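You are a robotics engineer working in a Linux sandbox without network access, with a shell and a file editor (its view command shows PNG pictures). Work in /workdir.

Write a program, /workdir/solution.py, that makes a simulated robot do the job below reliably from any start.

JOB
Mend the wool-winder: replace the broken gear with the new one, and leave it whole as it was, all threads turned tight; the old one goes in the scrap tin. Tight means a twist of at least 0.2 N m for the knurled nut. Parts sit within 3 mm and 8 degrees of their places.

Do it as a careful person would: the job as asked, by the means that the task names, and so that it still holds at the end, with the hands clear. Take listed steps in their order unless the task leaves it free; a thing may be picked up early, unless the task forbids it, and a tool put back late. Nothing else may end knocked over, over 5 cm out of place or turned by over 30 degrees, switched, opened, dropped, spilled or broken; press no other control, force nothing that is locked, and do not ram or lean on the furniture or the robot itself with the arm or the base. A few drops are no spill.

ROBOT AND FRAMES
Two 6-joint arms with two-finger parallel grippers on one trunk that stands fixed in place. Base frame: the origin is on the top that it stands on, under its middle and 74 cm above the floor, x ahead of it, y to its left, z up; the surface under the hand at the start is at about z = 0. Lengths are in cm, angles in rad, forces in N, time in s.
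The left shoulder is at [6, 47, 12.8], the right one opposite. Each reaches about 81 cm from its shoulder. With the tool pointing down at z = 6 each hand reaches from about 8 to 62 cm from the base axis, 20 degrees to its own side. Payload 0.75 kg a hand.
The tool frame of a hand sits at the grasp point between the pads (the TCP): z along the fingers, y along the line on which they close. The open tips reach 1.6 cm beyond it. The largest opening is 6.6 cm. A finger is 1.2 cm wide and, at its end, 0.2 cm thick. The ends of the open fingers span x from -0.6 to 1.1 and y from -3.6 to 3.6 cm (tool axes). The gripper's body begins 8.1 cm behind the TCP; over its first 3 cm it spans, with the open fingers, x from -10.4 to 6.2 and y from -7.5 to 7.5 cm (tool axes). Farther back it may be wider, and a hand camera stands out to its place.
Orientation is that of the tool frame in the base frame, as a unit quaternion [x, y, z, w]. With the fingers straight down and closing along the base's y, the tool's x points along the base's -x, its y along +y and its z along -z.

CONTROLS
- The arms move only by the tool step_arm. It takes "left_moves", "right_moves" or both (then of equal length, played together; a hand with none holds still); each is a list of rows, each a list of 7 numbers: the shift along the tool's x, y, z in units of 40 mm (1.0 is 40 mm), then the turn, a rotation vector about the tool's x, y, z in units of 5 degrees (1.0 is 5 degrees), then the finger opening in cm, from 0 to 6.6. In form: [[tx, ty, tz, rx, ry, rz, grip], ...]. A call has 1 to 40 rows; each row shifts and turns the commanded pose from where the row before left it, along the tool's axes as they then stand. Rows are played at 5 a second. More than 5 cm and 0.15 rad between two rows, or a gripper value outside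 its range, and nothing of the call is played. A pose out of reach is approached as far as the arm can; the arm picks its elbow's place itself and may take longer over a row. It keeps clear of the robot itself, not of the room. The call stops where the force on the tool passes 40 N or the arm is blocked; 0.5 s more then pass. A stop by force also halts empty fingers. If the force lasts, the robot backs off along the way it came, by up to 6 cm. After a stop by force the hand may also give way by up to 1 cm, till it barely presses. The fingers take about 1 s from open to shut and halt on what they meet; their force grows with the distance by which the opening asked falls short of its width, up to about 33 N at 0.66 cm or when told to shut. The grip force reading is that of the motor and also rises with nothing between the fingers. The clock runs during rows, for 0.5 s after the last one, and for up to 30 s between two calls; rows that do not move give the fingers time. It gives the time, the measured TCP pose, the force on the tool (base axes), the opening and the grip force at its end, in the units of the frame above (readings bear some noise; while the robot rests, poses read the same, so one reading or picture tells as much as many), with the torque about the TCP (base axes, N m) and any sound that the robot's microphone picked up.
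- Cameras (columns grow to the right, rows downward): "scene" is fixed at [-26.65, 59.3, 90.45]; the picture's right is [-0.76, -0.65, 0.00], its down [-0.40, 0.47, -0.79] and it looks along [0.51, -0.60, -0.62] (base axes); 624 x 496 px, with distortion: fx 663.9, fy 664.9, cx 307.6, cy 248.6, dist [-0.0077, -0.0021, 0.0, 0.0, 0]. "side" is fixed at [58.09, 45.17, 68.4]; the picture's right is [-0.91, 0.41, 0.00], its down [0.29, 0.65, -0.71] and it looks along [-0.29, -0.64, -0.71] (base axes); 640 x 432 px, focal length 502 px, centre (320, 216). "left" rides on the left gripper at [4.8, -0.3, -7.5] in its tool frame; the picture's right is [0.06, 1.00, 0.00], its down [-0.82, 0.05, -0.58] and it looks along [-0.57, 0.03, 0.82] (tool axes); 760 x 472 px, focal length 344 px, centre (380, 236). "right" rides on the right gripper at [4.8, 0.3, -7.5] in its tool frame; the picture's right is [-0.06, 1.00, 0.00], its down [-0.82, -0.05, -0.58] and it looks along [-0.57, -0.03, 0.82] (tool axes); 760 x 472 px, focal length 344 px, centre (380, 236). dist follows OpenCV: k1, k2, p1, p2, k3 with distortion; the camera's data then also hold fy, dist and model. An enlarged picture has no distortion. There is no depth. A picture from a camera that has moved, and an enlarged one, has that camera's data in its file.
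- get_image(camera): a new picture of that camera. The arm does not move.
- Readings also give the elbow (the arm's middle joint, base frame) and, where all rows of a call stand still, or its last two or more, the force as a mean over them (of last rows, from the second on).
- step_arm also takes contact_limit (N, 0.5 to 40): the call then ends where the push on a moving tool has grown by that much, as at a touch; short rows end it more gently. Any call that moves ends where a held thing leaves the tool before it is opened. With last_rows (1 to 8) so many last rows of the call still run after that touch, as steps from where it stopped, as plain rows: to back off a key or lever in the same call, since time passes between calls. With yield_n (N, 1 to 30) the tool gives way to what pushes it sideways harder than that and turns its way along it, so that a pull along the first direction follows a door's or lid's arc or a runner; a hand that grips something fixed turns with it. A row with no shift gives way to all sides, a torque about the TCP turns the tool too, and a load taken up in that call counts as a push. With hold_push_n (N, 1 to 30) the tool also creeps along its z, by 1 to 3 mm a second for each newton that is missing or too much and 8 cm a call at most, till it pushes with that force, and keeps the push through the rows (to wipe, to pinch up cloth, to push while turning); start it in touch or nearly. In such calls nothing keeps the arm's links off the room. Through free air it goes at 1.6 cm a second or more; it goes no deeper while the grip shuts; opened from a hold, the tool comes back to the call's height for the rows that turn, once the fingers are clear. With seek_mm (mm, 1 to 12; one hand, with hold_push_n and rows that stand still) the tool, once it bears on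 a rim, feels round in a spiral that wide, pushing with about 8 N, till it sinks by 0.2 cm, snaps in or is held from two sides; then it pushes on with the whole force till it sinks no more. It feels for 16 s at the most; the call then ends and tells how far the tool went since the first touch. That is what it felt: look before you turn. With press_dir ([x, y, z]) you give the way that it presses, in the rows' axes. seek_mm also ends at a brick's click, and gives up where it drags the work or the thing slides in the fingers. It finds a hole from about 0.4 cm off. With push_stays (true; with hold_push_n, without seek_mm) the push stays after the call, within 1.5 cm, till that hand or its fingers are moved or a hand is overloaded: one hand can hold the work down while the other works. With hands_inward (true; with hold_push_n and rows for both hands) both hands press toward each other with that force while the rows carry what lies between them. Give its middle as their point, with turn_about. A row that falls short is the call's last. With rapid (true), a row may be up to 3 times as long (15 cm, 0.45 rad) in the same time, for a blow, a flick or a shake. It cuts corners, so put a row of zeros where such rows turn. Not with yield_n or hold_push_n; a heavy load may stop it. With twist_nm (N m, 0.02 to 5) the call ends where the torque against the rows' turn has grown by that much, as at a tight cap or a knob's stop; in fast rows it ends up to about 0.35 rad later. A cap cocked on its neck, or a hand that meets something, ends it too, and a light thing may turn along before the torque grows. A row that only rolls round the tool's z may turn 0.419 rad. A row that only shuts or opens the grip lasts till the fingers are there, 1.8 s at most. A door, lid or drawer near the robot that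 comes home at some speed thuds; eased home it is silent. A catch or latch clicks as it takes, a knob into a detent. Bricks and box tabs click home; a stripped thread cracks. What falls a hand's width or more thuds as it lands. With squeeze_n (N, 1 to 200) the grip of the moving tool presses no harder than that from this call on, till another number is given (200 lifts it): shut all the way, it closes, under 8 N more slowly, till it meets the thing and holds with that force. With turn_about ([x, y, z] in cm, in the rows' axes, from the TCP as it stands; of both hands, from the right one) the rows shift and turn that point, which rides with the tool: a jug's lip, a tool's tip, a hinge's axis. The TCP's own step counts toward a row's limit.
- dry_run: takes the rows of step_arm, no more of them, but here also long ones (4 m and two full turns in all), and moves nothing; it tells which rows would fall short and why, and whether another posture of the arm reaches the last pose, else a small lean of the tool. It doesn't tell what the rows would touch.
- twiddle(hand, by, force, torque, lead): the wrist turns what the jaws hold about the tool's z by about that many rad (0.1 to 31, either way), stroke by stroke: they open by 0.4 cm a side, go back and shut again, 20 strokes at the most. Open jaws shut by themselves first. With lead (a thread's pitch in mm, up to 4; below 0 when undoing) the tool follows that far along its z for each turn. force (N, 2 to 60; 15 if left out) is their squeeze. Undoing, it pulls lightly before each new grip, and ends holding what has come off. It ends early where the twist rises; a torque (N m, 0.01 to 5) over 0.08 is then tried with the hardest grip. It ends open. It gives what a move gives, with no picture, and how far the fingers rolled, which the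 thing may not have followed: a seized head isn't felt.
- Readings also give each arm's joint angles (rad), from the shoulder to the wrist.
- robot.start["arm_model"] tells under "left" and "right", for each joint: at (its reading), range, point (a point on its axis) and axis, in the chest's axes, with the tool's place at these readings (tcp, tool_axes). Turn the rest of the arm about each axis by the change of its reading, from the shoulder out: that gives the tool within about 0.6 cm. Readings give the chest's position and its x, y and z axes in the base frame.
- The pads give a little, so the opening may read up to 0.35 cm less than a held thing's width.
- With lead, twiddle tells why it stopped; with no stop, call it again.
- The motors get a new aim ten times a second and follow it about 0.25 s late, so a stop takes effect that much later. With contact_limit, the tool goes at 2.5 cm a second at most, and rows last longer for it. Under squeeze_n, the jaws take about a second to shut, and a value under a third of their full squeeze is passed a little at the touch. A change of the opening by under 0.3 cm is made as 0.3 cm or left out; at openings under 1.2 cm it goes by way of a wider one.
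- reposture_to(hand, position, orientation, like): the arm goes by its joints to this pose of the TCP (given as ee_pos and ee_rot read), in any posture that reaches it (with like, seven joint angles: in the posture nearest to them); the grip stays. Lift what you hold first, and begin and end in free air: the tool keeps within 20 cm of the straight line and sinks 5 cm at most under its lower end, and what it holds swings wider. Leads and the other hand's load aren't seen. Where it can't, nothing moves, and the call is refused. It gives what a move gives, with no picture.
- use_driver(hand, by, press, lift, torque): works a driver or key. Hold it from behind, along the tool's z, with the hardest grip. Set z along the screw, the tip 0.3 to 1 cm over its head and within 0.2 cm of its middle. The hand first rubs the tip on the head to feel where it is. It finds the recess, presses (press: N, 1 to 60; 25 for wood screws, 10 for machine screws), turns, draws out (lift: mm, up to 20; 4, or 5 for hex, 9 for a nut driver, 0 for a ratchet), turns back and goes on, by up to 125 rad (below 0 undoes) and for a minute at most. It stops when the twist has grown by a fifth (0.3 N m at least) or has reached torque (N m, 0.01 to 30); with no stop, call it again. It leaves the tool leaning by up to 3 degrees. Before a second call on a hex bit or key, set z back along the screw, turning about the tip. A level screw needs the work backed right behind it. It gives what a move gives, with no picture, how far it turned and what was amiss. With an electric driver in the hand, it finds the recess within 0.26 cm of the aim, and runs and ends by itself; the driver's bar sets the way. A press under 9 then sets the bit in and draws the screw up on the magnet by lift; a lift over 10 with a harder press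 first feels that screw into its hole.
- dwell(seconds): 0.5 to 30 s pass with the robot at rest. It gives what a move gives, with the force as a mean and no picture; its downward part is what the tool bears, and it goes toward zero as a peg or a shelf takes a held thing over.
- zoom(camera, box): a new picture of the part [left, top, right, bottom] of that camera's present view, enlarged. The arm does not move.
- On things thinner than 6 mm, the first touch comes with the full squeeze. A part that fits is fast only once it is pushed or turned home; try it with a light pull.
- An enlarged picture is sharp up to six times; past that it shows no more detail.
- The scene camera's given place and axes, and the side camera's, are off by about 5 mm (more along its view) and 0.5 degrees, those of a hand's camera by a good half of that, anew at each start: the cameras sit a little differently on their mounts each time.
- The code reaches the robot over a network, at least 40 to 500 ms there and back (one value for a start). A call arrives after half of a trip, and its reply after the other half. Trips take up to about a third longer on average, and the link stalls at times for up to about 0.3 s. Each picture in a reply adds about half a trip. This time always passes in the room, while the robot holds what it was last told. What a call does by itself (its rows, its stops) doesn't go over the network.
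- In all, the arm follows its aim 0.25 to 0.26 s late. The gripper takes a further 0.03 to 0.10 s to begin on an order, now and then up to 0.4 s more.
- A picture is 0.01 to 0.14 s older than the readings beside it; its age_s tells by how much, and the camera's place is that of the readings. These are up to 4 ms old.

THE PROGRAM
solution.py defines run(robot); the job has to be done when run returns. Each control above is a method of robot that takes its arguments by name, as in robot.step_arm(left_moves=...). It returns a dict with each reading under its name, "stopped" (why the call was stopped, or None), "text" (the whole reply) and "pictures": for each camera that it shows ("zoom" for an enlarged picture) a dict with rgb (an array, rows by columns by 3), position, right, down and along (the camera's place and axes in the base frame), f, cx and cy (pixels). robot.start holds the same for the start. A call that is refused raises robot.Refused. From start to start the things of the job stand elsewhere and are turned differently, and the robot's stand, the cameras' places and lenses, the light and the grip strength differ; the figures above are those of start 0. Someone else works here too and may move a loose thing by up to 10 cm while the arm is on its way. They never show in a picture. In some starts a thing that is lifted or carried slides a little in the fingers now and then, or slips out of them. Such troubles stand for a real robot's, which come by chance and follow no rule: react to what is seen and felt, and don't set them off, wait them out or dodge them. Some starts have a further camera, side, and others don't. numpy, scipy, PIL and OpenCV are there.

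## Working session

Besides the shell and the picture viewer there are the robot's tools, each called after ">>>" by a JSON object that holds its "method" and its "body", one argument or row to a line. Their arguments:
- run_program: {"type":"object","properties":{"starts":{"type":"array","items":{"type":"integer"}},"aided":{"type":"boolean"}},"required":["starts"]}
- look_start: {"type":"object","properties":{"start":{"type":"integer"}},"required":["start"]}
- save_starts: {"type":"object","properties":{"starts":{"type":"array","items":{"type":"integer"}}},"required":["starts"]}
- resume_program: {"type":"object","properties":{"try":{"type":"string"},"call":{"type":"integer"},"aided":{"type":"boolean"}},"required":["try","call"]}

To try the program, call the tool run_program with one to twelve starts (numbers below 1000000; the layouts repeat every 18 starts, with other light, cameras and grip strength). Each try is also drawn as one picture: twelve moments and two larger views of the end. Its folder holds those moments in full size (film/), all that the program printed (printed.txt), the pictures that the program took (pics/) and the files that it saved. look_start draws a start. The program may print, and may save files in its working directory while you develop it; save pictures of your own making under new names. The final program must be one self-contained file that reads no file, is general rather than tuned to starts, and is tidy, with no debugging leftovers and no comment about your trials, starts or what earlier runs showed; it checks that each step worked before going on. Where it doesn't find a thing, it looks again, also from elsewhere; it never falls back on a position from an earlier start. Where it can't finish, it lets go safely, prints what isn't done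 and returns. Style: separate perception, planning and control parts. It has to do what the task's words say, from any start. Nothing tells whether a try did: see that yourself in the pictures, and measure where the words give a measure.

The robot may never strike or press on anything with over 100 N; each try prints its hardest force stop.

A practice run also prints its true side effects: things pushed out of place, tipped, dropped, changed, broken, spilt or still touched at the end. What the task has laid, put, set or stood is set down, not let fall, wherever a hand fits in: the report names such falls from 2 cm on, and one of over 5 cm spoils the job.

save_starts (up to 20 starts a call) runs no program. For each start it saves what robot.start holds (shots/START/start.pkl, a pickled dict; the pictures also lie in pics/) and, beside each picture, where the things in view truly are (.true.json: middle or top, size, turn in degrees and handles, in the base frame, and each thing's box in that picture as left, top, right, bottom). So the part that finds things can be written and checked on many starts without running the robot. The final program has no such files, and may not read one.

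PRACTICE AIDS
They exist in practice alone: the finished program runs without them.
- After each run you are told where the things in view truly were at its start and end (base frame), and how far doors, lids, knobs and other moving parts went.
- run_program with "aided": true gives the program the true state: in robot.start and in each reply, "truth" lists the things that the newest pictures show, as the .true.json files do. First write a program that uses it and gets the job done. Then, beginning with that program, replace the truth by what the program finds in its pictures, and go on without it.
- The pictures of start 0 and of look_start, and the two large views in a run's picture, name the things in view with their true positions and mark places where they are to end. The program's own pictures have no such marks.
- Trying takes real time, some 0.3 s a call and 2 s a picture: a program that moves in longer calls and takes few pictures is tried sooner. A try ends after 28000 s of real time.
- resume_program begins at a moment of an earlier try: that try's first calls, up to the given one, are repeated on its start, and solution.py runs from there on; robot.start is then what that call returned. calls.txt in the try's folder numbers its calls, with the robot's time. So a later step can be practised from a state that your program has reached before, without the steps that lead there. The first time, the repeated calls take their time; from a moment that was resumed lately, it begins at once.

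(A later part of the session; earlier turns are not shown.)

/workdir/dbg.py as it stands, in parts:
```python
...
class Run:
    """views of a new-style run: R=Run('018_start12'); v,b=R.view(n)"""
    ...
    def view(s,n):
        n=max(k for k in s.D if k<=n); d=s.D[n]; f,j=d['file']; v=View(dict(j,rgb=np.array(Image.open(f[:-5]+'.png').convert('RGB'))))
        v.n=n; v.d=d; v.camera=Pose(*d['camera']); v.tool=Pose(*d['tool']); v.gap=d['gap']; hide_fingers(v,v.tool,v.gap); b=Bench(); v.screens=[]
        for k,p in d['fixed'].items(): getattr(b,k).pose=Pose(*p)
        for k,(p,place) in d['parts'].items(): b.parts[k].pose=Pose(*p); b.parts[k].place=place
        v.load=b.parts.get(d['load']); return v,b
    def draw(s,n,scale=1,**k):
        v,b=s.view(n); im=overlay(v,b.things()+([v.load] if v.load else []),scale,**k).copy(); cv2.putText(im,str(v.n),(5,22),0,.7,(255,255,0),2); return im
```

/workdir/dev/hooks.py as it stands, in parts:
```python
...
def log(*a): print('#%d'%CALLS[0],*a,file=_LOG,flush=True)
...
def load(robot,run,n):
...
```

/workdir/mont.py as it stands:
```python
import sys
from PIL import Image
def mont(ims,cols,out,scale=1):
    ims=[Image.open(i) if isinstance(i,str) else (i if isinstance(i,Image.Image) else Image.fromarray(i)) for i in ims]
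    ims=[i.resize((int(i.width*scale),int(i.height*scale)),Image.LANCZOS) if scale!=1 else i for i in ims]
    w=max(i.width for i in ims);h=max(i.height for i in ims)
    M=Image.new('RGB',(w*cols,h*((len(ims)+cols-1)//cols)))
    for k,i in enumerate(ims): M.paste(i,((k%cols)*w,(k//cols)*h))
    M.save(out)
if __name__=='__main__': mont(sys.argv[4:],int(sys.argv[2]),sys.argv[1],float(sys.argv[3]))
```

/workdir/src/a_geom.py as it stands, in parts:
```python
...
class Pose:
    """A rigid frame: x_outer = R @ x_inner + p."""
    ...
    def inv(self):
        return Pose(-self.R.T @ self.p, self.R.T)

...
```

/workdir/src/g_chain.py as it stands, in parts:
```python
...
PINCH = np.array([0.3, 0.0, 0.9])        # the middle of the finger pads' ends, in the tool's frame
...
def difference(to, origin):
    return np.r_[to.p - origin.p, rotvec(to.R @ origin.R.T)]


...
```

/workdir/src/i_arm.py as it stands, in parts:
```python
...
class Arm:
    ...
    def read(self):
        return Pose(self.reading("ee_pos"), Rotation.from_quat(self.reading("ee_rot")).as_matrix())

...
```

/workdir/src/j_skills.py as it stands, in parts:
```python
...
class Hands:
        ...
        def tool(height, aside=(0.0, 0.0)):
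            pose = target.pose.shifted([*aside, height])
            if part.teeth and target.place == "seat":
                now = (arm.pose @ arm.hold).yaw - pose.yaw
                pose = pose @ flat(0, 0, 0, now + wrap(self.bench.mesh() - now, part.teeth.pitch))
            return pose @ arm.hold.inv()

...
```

```bash
cd /workdir && cat > q.py <<'E'
exec(open('dbg.py').read())
for f in sorted(glob.glob('runs/01[4-7]*/log.pkl')):
    D=pickle.load(open(f,'rb'))
    for side in ('left','right'):
        X=[];Y=[]
        for m in D['moves']:
            if m['side']!=side: continue
            J=m['J'].copy(); dq=np.linalg.solve(J,difference(Pose(*m['cmd']),Pose(*m['read'])))
            if np.abs(dq).max()>.15: continue
            J[:3]/=100; X.append(dq); Y.append(-J.T@np.r_[m['F'],m['T']])
        if len(X)<25: continue
        X=np.array(X);Y=np.array(Y); out=[]
        for j in range(6):
            A=np.c_[X[:,j],np.ones(len(X))]; c=np.linalg.lstsq(A,Y[:,j],rcond=None)[0]; r=Y[:,j]-A@c
            out.append('%.0f %+.2f (%.2f/%.2f)'%(c[0],c[1],r.std(),Y[:,j].std()))
        print(f[5:16],side[0],len(X),' | '.join(out))
R=Run('019_start9'); ims=[]
for n in (323,335,342,348,356,235):
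    v,b=R.view(n); ims.append(R.draw(n,2,at=v.tool(PINCH),half=110,spacing=.3))
mont(ims,3,'v/a.png',1)
E
python3 q.py
```

```text
014_start10 l 54 122 -0.10 (0.57/0.68) | 165 +2.28 (2.65/6.64) | 174 +0.19 (1.70/3.81) | 62 -0.07 (0.29/0.68) | 6 +0.17 (1.31/1.31) | -1 -0.00 (0.05/0.05)
014_start10 r 60 9 +0.04 (0.26/0.27) | 145 +0.97 (2.33/4.16) | 255 -1.07 (1.63/3.20) | 32 +0.13 (0.36/0.51) | -2 +0.12 (1.36/1.36) | 15 -0.05 (0.12/0.35)
014_start12 l 47 77 +0.03 (0.39/0.46) | 176 +1.76 (2.63/5.22) | 257 +0.32 (1.51/3.72) | 17 -0.04 (0.20/0.22) | 27 +0.39 (1.13/1.14) | 1 -0.00 (0.03/0.03)
014_start12 r 63 14 -0.01 (0.33/0.34) | 146 +1.17 (2.34/3.89) | 233 +1.39 (1.50/3.12) | 27 +0.08 (0.37/0.51) | 23 +0.06 (1.16/1.17) | 15 +0.03 (0.14/0.35)
014_start4/ l 52 -25 +0.12 (0.50/0.50) | 239 +2.64 (2.96/6.79) | 169 +0.19 (2.27/4.38) | 44 +0.06 (0.29/0.50) | -0 +0.40 (1.29/1.29) | 1 -0.01 (0.04/0.04)
014_start4/ r 57 7 +0.01 (0.32/0.32) | 148 +1.05 (1.94/3.61) | 248 -0.53 (1.09/3.05) | 25 -0.12 (0.40/0.63) | 46 +0.21 (0.91/0.98) | 16 +0.19 (0.17/0.46)
015_start12 l 31 7 -0.08 (0.33/0.34) | 111 +1.16 (1.87/2.82) | 252 -1.65 (1.57/2.68) | 2 +0.04 (0.11/0.11) | -48 +0.28 (1.07/1.11) | -1 +0.01 (0.02/0.02)
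015_start12 r 31 153 -0.17 (0.62/2.13) | 137 +1.42 (2.52/4.35) | 232 +1.92 (1.57/2.42) | 59 -0.06 (0.36/0.71) | -43 -0.01 (1.41/1.44) | 3 -0.02 (0.08/0.08)
017_start12 l 58 -9 -0.11 (0.33/0.33) | 93 -1.24 (1.51/1.87) | 102 -1.84 (1.82/1.98) | 4 -0.10 (0.15/0.15) | 14 +0.09 (0.96/0.97) | 1 +0.00 (0.03/0.03)
017_start12 r 89 50 -0.27 (0.44/0.50) | 57 -1.69 (1.62/1.90) | 156 -0.82 (1.80/2.19) | 7 -0.10 (0.21/0.21) | 5 +0.11 (1.37/1.37) | 2 -0.00 (0.03/0.04)
```

View /workdir/v/a.png

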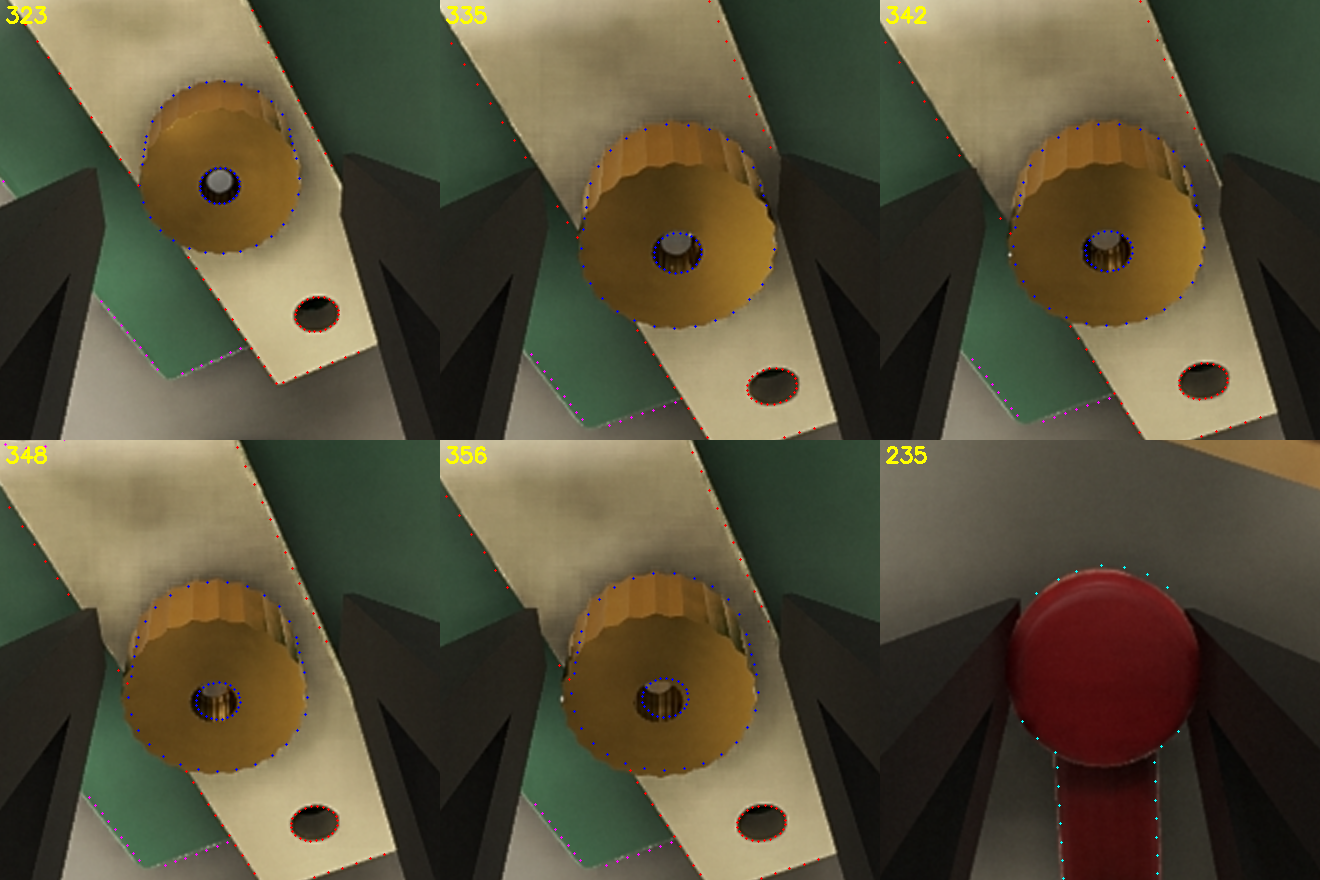

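```bash
cd /workdir && grep -a "fix " runs/019_start9/log.txt | tail -8 | cut -c1-150; cat > q.py <<'E'
exec(open('dbg.py').read())
M=[]
for f in sorted(glob.glob('runs/01[4-7]*/log.pkl')):
    D=pickle.load(open(f,'rb'))
    for m in D['moves']:
        J=m['J'].copy(); dq=np.linalg.solve(J,difference(Pose(*m['cmd']),Pose(*m['read'])))
        if np.abs(dq).max()>.15: continue
        J[:3]/=100; M.append((f[5:16]+m['side'][0],J,dq,np.array(m['F']),np.array(m['T'])))
keys=sorted({m[0] for m in M})
for name,fn in (('inv',lambda J:np.linalg.inv(J.T)[:3]),('pinv',lambda J:np.linalg.pinv(J[:3].T)),('damp',lambda J:np.linalg.solve(J@J.T+1e-3*np.eye(6),J)[:3])):
  print(name)
  for k in keys:
    S=[m for m in M if m[0]==k]
    if len(S)<40: continue
    A=np.vstack([np.c_[-fn(J)*dq,-fn(J)[:,1:3]] for _,J,dq,F,T in S]); y=np.concatenate([m[3] for m in S])
    c=np.linalg.lstsq(A,y,rcond=None)[0]; print(' ',k,len(S),c.round(0),'res %.2f of %.2f'%((y-A@c).std(),y.std()))
E
python3 q.py
```

```text
#304    fix l [0.89/596] [ 0.54 -2.67  0.24] [-2.06  0.67  3.24]  
#320    fix r [0.99/411] [ 0.86 -1.71  0.06] [ 1.73 -0.31  0.35]  
#323    fix r [0.97/348] [ 0.85 -1.71  0.04] [ 1.71 -0.35  0.32]  
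#328    fix r [0.97/346] [ 0.87 -1.68  0.05] [ 1.72 -0.36  0.32]  
#335    fix r [0.71/229] [ 0.53 -1.84  0.06] [ 1.91 -0.08  0.54]  
#342    fix r [0.68/222] [ 0.52 -1.79  0.09] [ 1.9  -0.24  0.7 ]  
#348    fix r [0.64/225] [ 0.52 -1.78  0.1 ] [ 1.84 -0.46  0.87]  
#356    fix r [0.65/214] [ 0.49 -1.76  0.1 ] [ 1.76 -0.68  0.99]  
inv
  014_start10l 54 [ -28.  109.   54. -545.   65.   76.    2.    1.] res 4.90 of 10.09
  014_start10r 60 [ 32.  87. 103. -80.  85.  -5.  -0.  -1.] res 4.38 of 7.30
  014_start12l 47 [ 105.  114.  117. -129. -115.   32.    1.    0.] res 4.41 of 7.36
  014_start12r 63 [ -5. 119. 128.   7.  70.  -2.   1.   1.] res 3.60 of 6.74
  014_start4/l 52 [  -3.   97.   45. -346.   89.  -16.    1.    0.] res 6.03 of 8.18
  014_start4/r 57 [ -6. 114. 132. -12. 115.   3.   0.  -0.] res 3.60 of 7.38
  017_start12l 58 [-24.  68.  48. -24.  26.   5.  -1.  -1.] res 3.30 of 4.08
  017_start12r 89 [  57.   87.   30. -189.   77.  -27.   -2.   -1.] res 3.46 of 5.09
pinv
  014_start10l 54 [   159.    169.    169.     63.    176. 136573.      2.      0.] res 4.03 of 10.09
  014_start10r 60 [   58.   158.   260.    42.   -16. 95675.     1.    -1.] res 4.48 of 7.30
  014_start12l 47 [   110.    160.    204.    103.    146. 107051.      1.      1.] res 4.02 of 7.36
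  014_start12r 63 [     17.     153.     279.      20.     105. -211681.       1.       1.] res 3.86 of 6.74
  014_start4/l 52 [      8.     184.     192.      40.     380. -618225.       2.       0.] res 4.58 of 8.18
  014_start4/r 57 [    54.    179.    243.     37.    -41. -43996.      1.     -0.] res 4.23 of 7.38
  017_start12l 58 [  -27.   108.   210.    -9.   168. 68086.    -2.    -3.] res 3.15 of 4.08
  017_start12r 89 [   122.     98.    289.    119.    197. 217040.     -3.     -1.] res 3.76 of 5.09
damp
  014_start10l 54 [ -27.  113.   57. -551.   68.   73.    2.    1.] res 4.83 of 10.09
  014_start10r 60 [ 33.  92. 112. -88.  85.  -5.  -0.  -1.] res 4.33 of 7.30
  014_start12l 47 [ 109.  118.  122. -135. -112.   32.    1.    0.] res 4.35 of 7.36
  014_start12r 63 [ -5. 123. 134.   9.  70.  -2.   1.   1.] res 3.56 of 6.74
  014_start4/l 52 [  -3.  104.   48. -341.   97.  -17.    1.    0.] res 5.93 of 8.18
  014_start4/r 57 [ -7. 116. 137. -15. 117.   5.   0.  -1.] res 3.59 of 7.38
  017_start12l 58 [-25.  71.  50. -29.  27.   5.  -1.  -1.] res 3.32 of 4.08
  017_start12r 89 [  58.   92.   35. -165.   77.  -28.   -3.   -1.] res 3.45 of 5.09
```

```bash
cd /workdir && cat > q.py <<'E'
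exec(open('dbg.py').read())
for f in sorted(glob.glob('runs/01[4-7]*/log.pkl')):
    D=pickle.load(open(f,'rb')); last=None
    for m in D['moves']:
        J=m['J'].copy(); dq=np.linalg.solve(J,difference(Pose(*m['cmd']),Pose(*m['read'])))
        if np.abs(dq).max()>.15 or np.linalg.norm(m['F'])<16: continue
        J[:3]/=100; tilt=np.degrees(np.arccos(-m['read'][1][2,2]))
        print(f[5:16],m['side'][0],m['n'],'t%.0f'%tilt,'F',np.round(m['F']),'T',np.round(m['T'],1),'dq',(dq*1000).round().astype(int),'tauF',(-J[:3].T@m['F']).round(1),'tauT',(-J[3:].T@m['T']).round(1))
E
python3 q.py | awk 'NR%2==0' | head -50
```

```text
014_start10 r 11 t1 F [ -8. -16.  -7.] T [ 0.2 -0.2  0. ] dq [ 0  8 -5  4 -3  5] tauF [ 0.2 -2.1 -5.   0.1 -3.5 -0. ] tauT [0.  0.2 0.2 0.  0.2 0. ]
014_start10 l 42 t30 F [-2.  4. 18.] T [ 0.2  0.2 -0.2] dq [  0  34  17  -4 -11  -2] tauF [ 0.1  8.4  4.8 -1.  -0.  -0. ] tauT [-0.2 -0.3 -0.3  0.  -0.3  0. ]
014_start10 r 61 t1 F [ -1.  -3. -19.] T [ 0.5 -0.2 -0. ] dq [ -1 -38 -10   3  12   4] tauF [ 0.2 -9.5 -6.5  0.1 -0.7 -0. ] tauT [ 0.   0.6  0.6 -0.1  0.6 -0. ]
014_start10 r 84 t36 F [-3. -6. 17.] T [-2.4 -0.1  0. ] dq [-1 35  8 18 -7 53] tauF [-0.1  8.6  4.1  0.2  0.8  0. ] tauT [-0.  -2.2 -2.2  1.  -2.2  0.9]
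014_start10 r 86 t37 F [ -4. -10.  18.] T [-2.5 -0.1  0.1] dq [ -1  41  11  29 -13  52] tauF [0.5 9.3 3.6 0.3 0.3 0. ] tauT [-0.1 -2.2 -2.2  1.  -2.2  1. ]
014_start10 r 88 t37 F [ 0.  2. 32.] T [-4.5  0.2 -0.2] dq [ -3  46  30  29 -14  74] tauF [-0.3 17.2 12.8  0.5  4.1  0. ] tauT [ 0.2 -4.2 -4.2  1.3 -4.3  1.2]
014_start10 l 103 t21 F [-1.  5. 31.] T [ 0.3  0.2 -0.1] dq [  3  28  41  -5 -23 -11] tauF [ 1.  14.4  8.8 -1.1  0.4 -0. ] tauT [-0.1 -0.4 -0.4  0.1 -0.4  0. ]
014_start10 l 105 t21 F [-7.  8. 27.] T [ 0.1  0.  -0. ] dq [  1  45  38 -17 -12  -4] tauF [-0.9 12.5  5.8 -1.3 -1.  -0. ] tauT [-0.  -0.1 -0.1  0.1 -0.1  0. ]
014_start10 l 107 t21 F [-10.   9.  29.] T [-0.4 -0.2  0.2] dq [  0  54  47 -23  -9  -3] tauF [-1.5 13.2  5.4 -1.4 -1.5 -0. ] tauT [ 0.2  0.4  0.4 -0.1  0.4 -0.1]
014_start10 l 111 t21 F [-2.  1. 35.] T [-0.2 -0.1  0. ] dq [ -2  73  42 -24   6  -1] tauF [-0.3 16.3 10.7 -1.7  1.  -0. ] tauT [ 0.   0.2  0.2 -0.1  0.2  0. ]
014_start10 l 113 t21 F [-5.  5. 33.] T [ 0.1  0.  -0.1] dq [ -5  80  26 -18  10  -3] tauF [-0.7 15.1  8.6 -1.6 -0.  -0. ] tauT [-0.1 -0.1 -0.1  0.1 -0.1  0.1]
014_start10 l 115 t21 F [-14.  13.  32.] T [-0.4 -0.4  0.1] dq [ -4  88  29 -24  10  -6] tauF [-2.2 14.6  5.  -1.6 -2.4 -0. ] tauT [0.1 0.6 0.6 0.1 0.6 0.1]
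014_start12 r 31 t4 F [ 3.  1. 18.] T [-0.1  0.5  0.1] dq [  1  16   9 -15  -5   8] tauF [-0.   6.6  5.7 -0.3  0.5  0. ] tauT [-0.1 -0.5 -0.5  0.1 -0.5  0.1]
014_start12 r 65 t3 F [ -1.  -1. -18.] T [ 0.3 -0.4 -0. ] dq [  0 -35 -18   3  16   2] tauF [ 0.1 -8.5 -5.7  0.1 -0.4  0. ] tauT [0.  0.5 0.5 0.1 0.5 0. ]
014_start12 r 89 t38 F [ 3.  2. 22.] T [-2.8 -0.2 -0.1] dq [-3 32 17 47 -3 25] tauF [ 0.8 11.1  8.9 -0.   3.1  0. ] tauT [ 0.1 -2.4 -2.4  1.2 -2.3  0.8]
014_start12 r 91 t38 F [ 2.  5. 28.] T [-3.7 -0.7 -0.1] dq [-1 36 25 34  5 68] tauF [-0.4 14.3 11.8 -0.2  4.1  0. ] tauT [ 0.1 -2.9 -2.9  1.9 -2.8  1.2]
014_start12 r 94 t39 F [ 1.  1. 37.] T [-4.7 -0.8 -0.5] dq [-5 55 30 30  1 92] tauF [ 0.1 18.9 14.3 -0.1  4.8  0. ] tauT [ 0.5 -3.8 -3.8  2.1 -3.7  1.4]
014_start12 l 107 t25 F [-0.  5. 25.] T [ 0.1  0.  -0. ] dq [ 5 38 31  0 -4 -7] tauF [ 1.2 12.3  7.6 -0.2  1.1  0. ] tauT [-0.  -0.1 -0.1  0.  -0.1  0. ]
014_start12 l 109 t25 F [ 1.  3. 35.] T [ 0.1  0.3 -0.1] dq [ 10  48  38 -22   3  12] tauF [ 1.1 17.1 11.6 -0.5  2.2 -0. ] tauT [-0.1 -0.2 -0.2 -0.1 -0.2 -0. ]
014_start12 l 113 t25 F [-2.  8. 22.] T [-0.2 -0.   0. ] dq [ 5 61 14 -4 16  2] tauF [ 1.  10.7  5.5 -0.1  0.3 -0. ] tauT [ 0.   0.2  0.2 -0.   0.2  0. ]
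014_start4/ r 56 t2 F [  2.   3. -17.] T [ 0.4 -0.2  0. ] dq [ -4 -38  -6  11  15 -12] tauF [-0.1 -6.5 -3.7 -0.1  0.7 -0. ] tauT [ 0.   0.5  0.5 -0.1  0.5 -0. ]
014_start4/ r 79 t34 F [-4. -6. 16.] T [-2.3  0.1  0.1] dq [ -3  19  11  62 -14  13] tauF [0.  6.3 3.1 0.1 0.5 0. ] tauT [-0.1 -2.  -2.   0.9 -2.1  0.9]
014_start4/ r 81 t33 F [-4. -5. 18.] T [-2.7  0.2  0.2] dq [ 1 22 10 41 -8 43] tauF [-0.1  7.5  4.1  0.2  0.9  0. ] tauT [-0.2 -2.4 -2.4  1.1 -2.5  1.1]
014_start4/ r 83 t34 F [ 1.  3. 20.] T [-2.8  0.2  0.2] dq [ -1  14  27  55 -17  25] tauF [-0.4  8.8  8.2  0.2  2.7  0. ] tauT [-0.2 -2.5 -2.5  1.1 -2.6  1. ]
014_start4/ r 86 t36 F [-1. -0. 39.] T [-4.9  0.3  0.2] dq [  8  49  39  36 -12 103] tauF [-0.4 16.5 13.2  0.4  4.1  0. ] tauT [-0.2 -4.4 -4.4  1.9 -4.6  1.8]
014_start4/ l 91 t20 F [-8. 14. -5.] T [-0.2 -0.1  0. ] dq [  8  -5  14 -10  -8   2] tauF [-0.7 -2.1 -4.6  0.2 -3.3 -0. ] tauT [0.  0.2 0.2 0.  0.2 0. ]
014_start4/ l 99 t22 F [ 2.  0. 26.] T [ 0.4  0.2 -0. ] dq [  1  35  38 -18  -8  -9] tauF [ 1.  14.9  9.3 -0.8  1.6  0. ] tauT [-0.  -0.4 -0.4  0.  -0.4 -0.1]
014_start4/ l 101 t22 F [ 3. -2. 34.] T [ 0.4  0.2 -0.2] dq [  0  39  61 -21 -21  -8] tauF [ 1.  19.8 12.8 -1.1  2.5  0. ] tauT [-0.2 -0.5 -0.5 -0.  -0.5  0.1]
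014_start4/ l 103 t22 F [-3.  5. 32.] T [-0.1 -0.   0.1] dq [ -1  54  61 -28 -12  -5] tauF [-0.2 18.4 10.1 -1.2  0.9  0. ] tauT [ 0.1  0.1  0.1 -0.   0.1 -0.1]
014_start4/ l 106 t22 F [ 0. -1. 38.] T [ 0.1  0.3 -0.1] dq [ -2  66  67 -30  -8  -4] tauF [-0.2 21.6 13.7 -1.6  2.5  0. ] tauT [-0.1 -0.3 -0.3 -0.2 -0.3 -0. ]
014_start4/ l 138 t18 F [-7.  7. 15.] T [ 0.1  0.2 -0.1] dq [0 0 0 0 0 0] tauF [-0.5  3.5 -0.2 -0.2 -1.5 -0. ] tauT [-0.1 -0.3 -0.3  0.  -0.3  0. ]
015_start12 r 114 t32 F [-10.  -6.  12.] T [-0.2 -0.3 -0.2] dq [-13  33  -3  -8   7  -3] tauF [-2.8  5.4  0.6 -0.8 -1.7 -0. ] tauT [0.2 0.1 0.1 0.3 0.2 0. ]
015_start12 r 116 t31 F [-16.  -7.  17.] T [-0.  -0.4 -0.5] dq [-23  42  -2 -23   4  -1] tauF [-5.2  7.3  0.8 -1.4 -2.5 -0. ] tauT [ 0.5  0.2  0.2  0.   0.5 -0.2]
015_start12 r 118 t32 F [-15.  -2.  26.] T [-0.7 -0.  -0.2] dq [-33  45  13 -26  -9  -4] tauF [-5.8 12.1  5.3 -2.2 -1.5 -0. ] tauT [ 0.2 -0.5 -0.5  0.3 -0.2 -0.2]
015_start12 r 120 t32 F [-19.  -3.  22.] T [-0.2 -0.5 -0.5] dq [-43  53  10 -34   9   3] tauF [-7.7 10.2  3.2 -2.3 -2.5 -0. ] tauT [ 0.5  0.1  0.1  0.2  0.5 -0.2]
015_start12 l 147 t16 F [ -0.  -2. -18.] T [-0.3 -0.1  0. ] dq [  3 -49  -9   0  14   0] tauF [-0.4 -8.7 -5.6  0.2 -0.7 -0. ] tauT [ 0.   0.3  0.3 -0.   0.3  0. ]
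017_start12 r 385 t3 F [-12. -13.  -6.] T [ 0.2 -0.1 -0. ] dq [-1 26 11  1 -6 -3] tauF [-0.7 -3.3 -5.4 -0.2 -3.6 -0. ] tauT [ 0.   0.3  0.3 -0.1  0.3 -0. ]
017_start12 r 389 t3 F [-11. -14.  10.] T [ 0.2 -0.2  0. ] dq [  6  47  25  -8 -18   4] tauF [ 0.4  3.9 -1.9  0.1 -3.5 -0. ] tauT [0.  0.3 0.3 0.  0.3 0. ]
```

```bash
cd /workdir && sed -n '/^#328 /,$p' runs/019_start9/log.txt | grep -a "roll\|grip\|settle" | cut -c1-120 | head -22; cat > q.py <<'E'
exec(open('dbg.py').read())
R=Run('019_start9'); last=None
for n,d in R.D.items():
    T={t['name']:t for t in d['truth'] if 'centre' in t}
    k=[(T[x]['centre'][:2],T[x]['yaw'],T[x]['tilt']) if x in T else None for x in('winder base','bridge plate')]
    if k!=last and k[0]: print(n,k); last=k
mont([R.draw(328),R.draw(335)],2,'v/a.png',1)
E
python3 q.py
```

```text
#331    grip 0.0 2.46 32.9 [-6.1 -8.5  1.8]
#332    roll 2.78 False lag -0.018 twist -0.00 [ -8.3 -10.8   0.8] 2.46 32.4
#333    grip 3.6 3.54 0.2 [-3.3 -4.8 -1.3]
#334    roll -2.80 False lag 0.003 twist -0.00 [-6.4 -6.6  0.6] 3.51 0.0
#337    settle 2 [0.02 0.11 0.13] 0.5deg
#338    grip 0.0 2.49 33.3 [ 2.4  3.8 -0.6]
#339    roll 2.78 False lag -0.020 twist -0.04 [-0.3 -0.3  4.2] 2.49 33.5
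#340    grip 3.6 3.6 0.0 [-3.3 -3.8 -1. ]
#341    roll -2.80 False lag -0.003 twist 0.04 [2.  3.3 0.4] 3.6 0.1
#343    settle 1 [-0.04 -0.09 -0.14] 0.2deg
#344    grip 0.0 2.49 33.3 [-0.2 -0.7 -0.4]
#345    roll 2.78 False lag -0.021 twist -0.01 [-3.9 -5.6  0.2] 2.49 32.9
#346    grip 3.6 3.57 0.1 [-3.7 -5.  -1.5]
#347    roll -2.80 False lag 0.004 twist 0.02 [-0.2 -0.7 -1. ] 3.57 0.1
#351    settle 3 [-0.04 -0.03  0.11] 0.2deg
#352    grip 0.0 2.46 33.2 [1.  3.9 0.1]
#353    roll 2.78 False lag -0.024 twist 0.00 [-0.1  0.   2.3] 2.46 33.2
#354    grip 3.6 3.57 0.0 [1.8 4.3 1.4]
#355    roll -2.80 False lag -0.003 twist 0.02 [-0.1  1.6 -0.3] 3.57 0.0
7 [([29.4, -2.3], -79.0, 0), ([29.4, -2.4], -79.0, 0)]
134 [([28.8, -0.8], -80.0, 0), ([28.8, -0.9], -80.0, 0)]
174 [([28.8, -0.6], -80.0, 0), ([28.9, -0.7], -80.0, 0)]
232 [([28.9, -0.4], -80.0, 0), ([28.9, -0.5], -80.0, 0)]
244 [([28.9, -0.5], -80.0, 0), ([28.9, -0.5], -80.0, 0)]
266 [([28.9, -0.4], -80.0, 0), ([28.9, -0.5], -80.0, 0)]
271 [([28.9, -0.5], -80.0, 0), ([28.9, -0.5], -80.0, 0)]
276 [([28.9, -0.5], -80.0, 0), ([28.9, -0.6], -80.0, 0)]
335 [([29.3, -0.2], -81.0, 0), ([29.4, -0.4], -81.0, 1)]
342 [([29.3, -0.3], -81.0, 0), ([29.4, -0.4], -81.0, 0)]
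```

View /workdir/v/a.png

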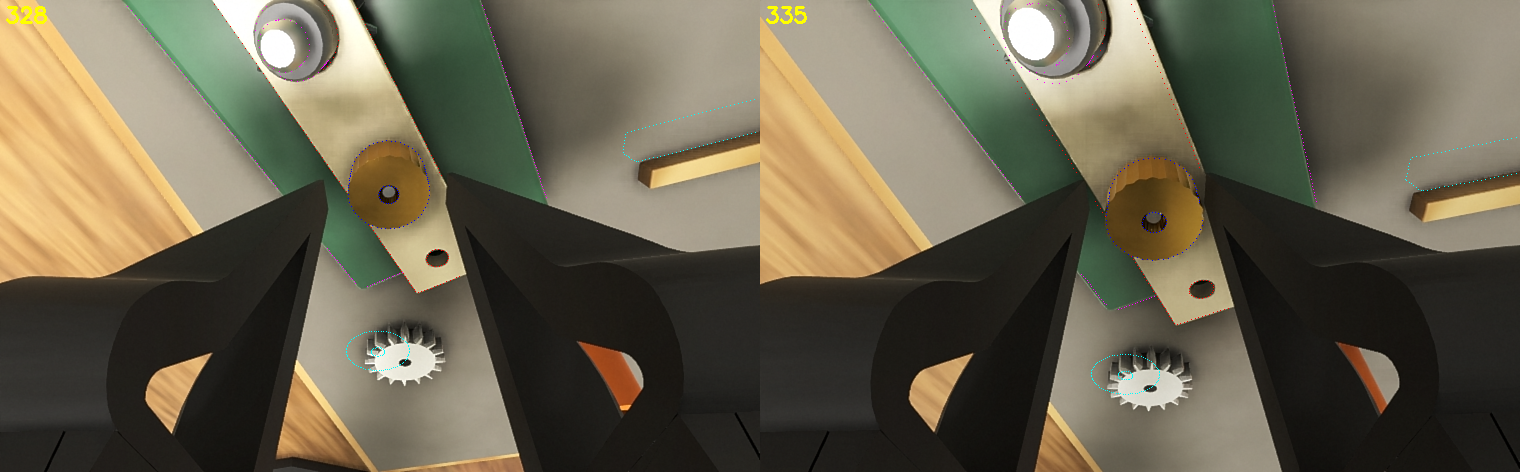

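```bash
cd /workdir && cat > q.py <<'E'
exec(open('dbg.py').read())
R=Run('019_start9')
for n in (100,148,201,320): print(n,R.D[n]['before'][0],R.D[n]['tool'][0])
R=Run('019_start3')
mont([R.draw(n,1.5,spacing=.4,box=[100,0,660,400]) for n in (421,428)],2,'v/a.png',1)
E
python3 q.py; sed -n '319,321p' runs/019_start9/calls.txt | cut -c1-300
```

```text
100 [ 33.52 -18.15  13.96] [ 33.94 -18.54  14.04]
148 [ 33.48 -18.06  15.63] [ 34.4  -19.44  15.71]
201 [30.31 -4.43 15.64] [29.98 -4.49 15.75]
320 [ 31.76 -10.45  13.02] [ 31.56 -10.4   12.83]
319 497.6 s step_arm
320 497.8 s get_image
321 500.3 s step_arm
```

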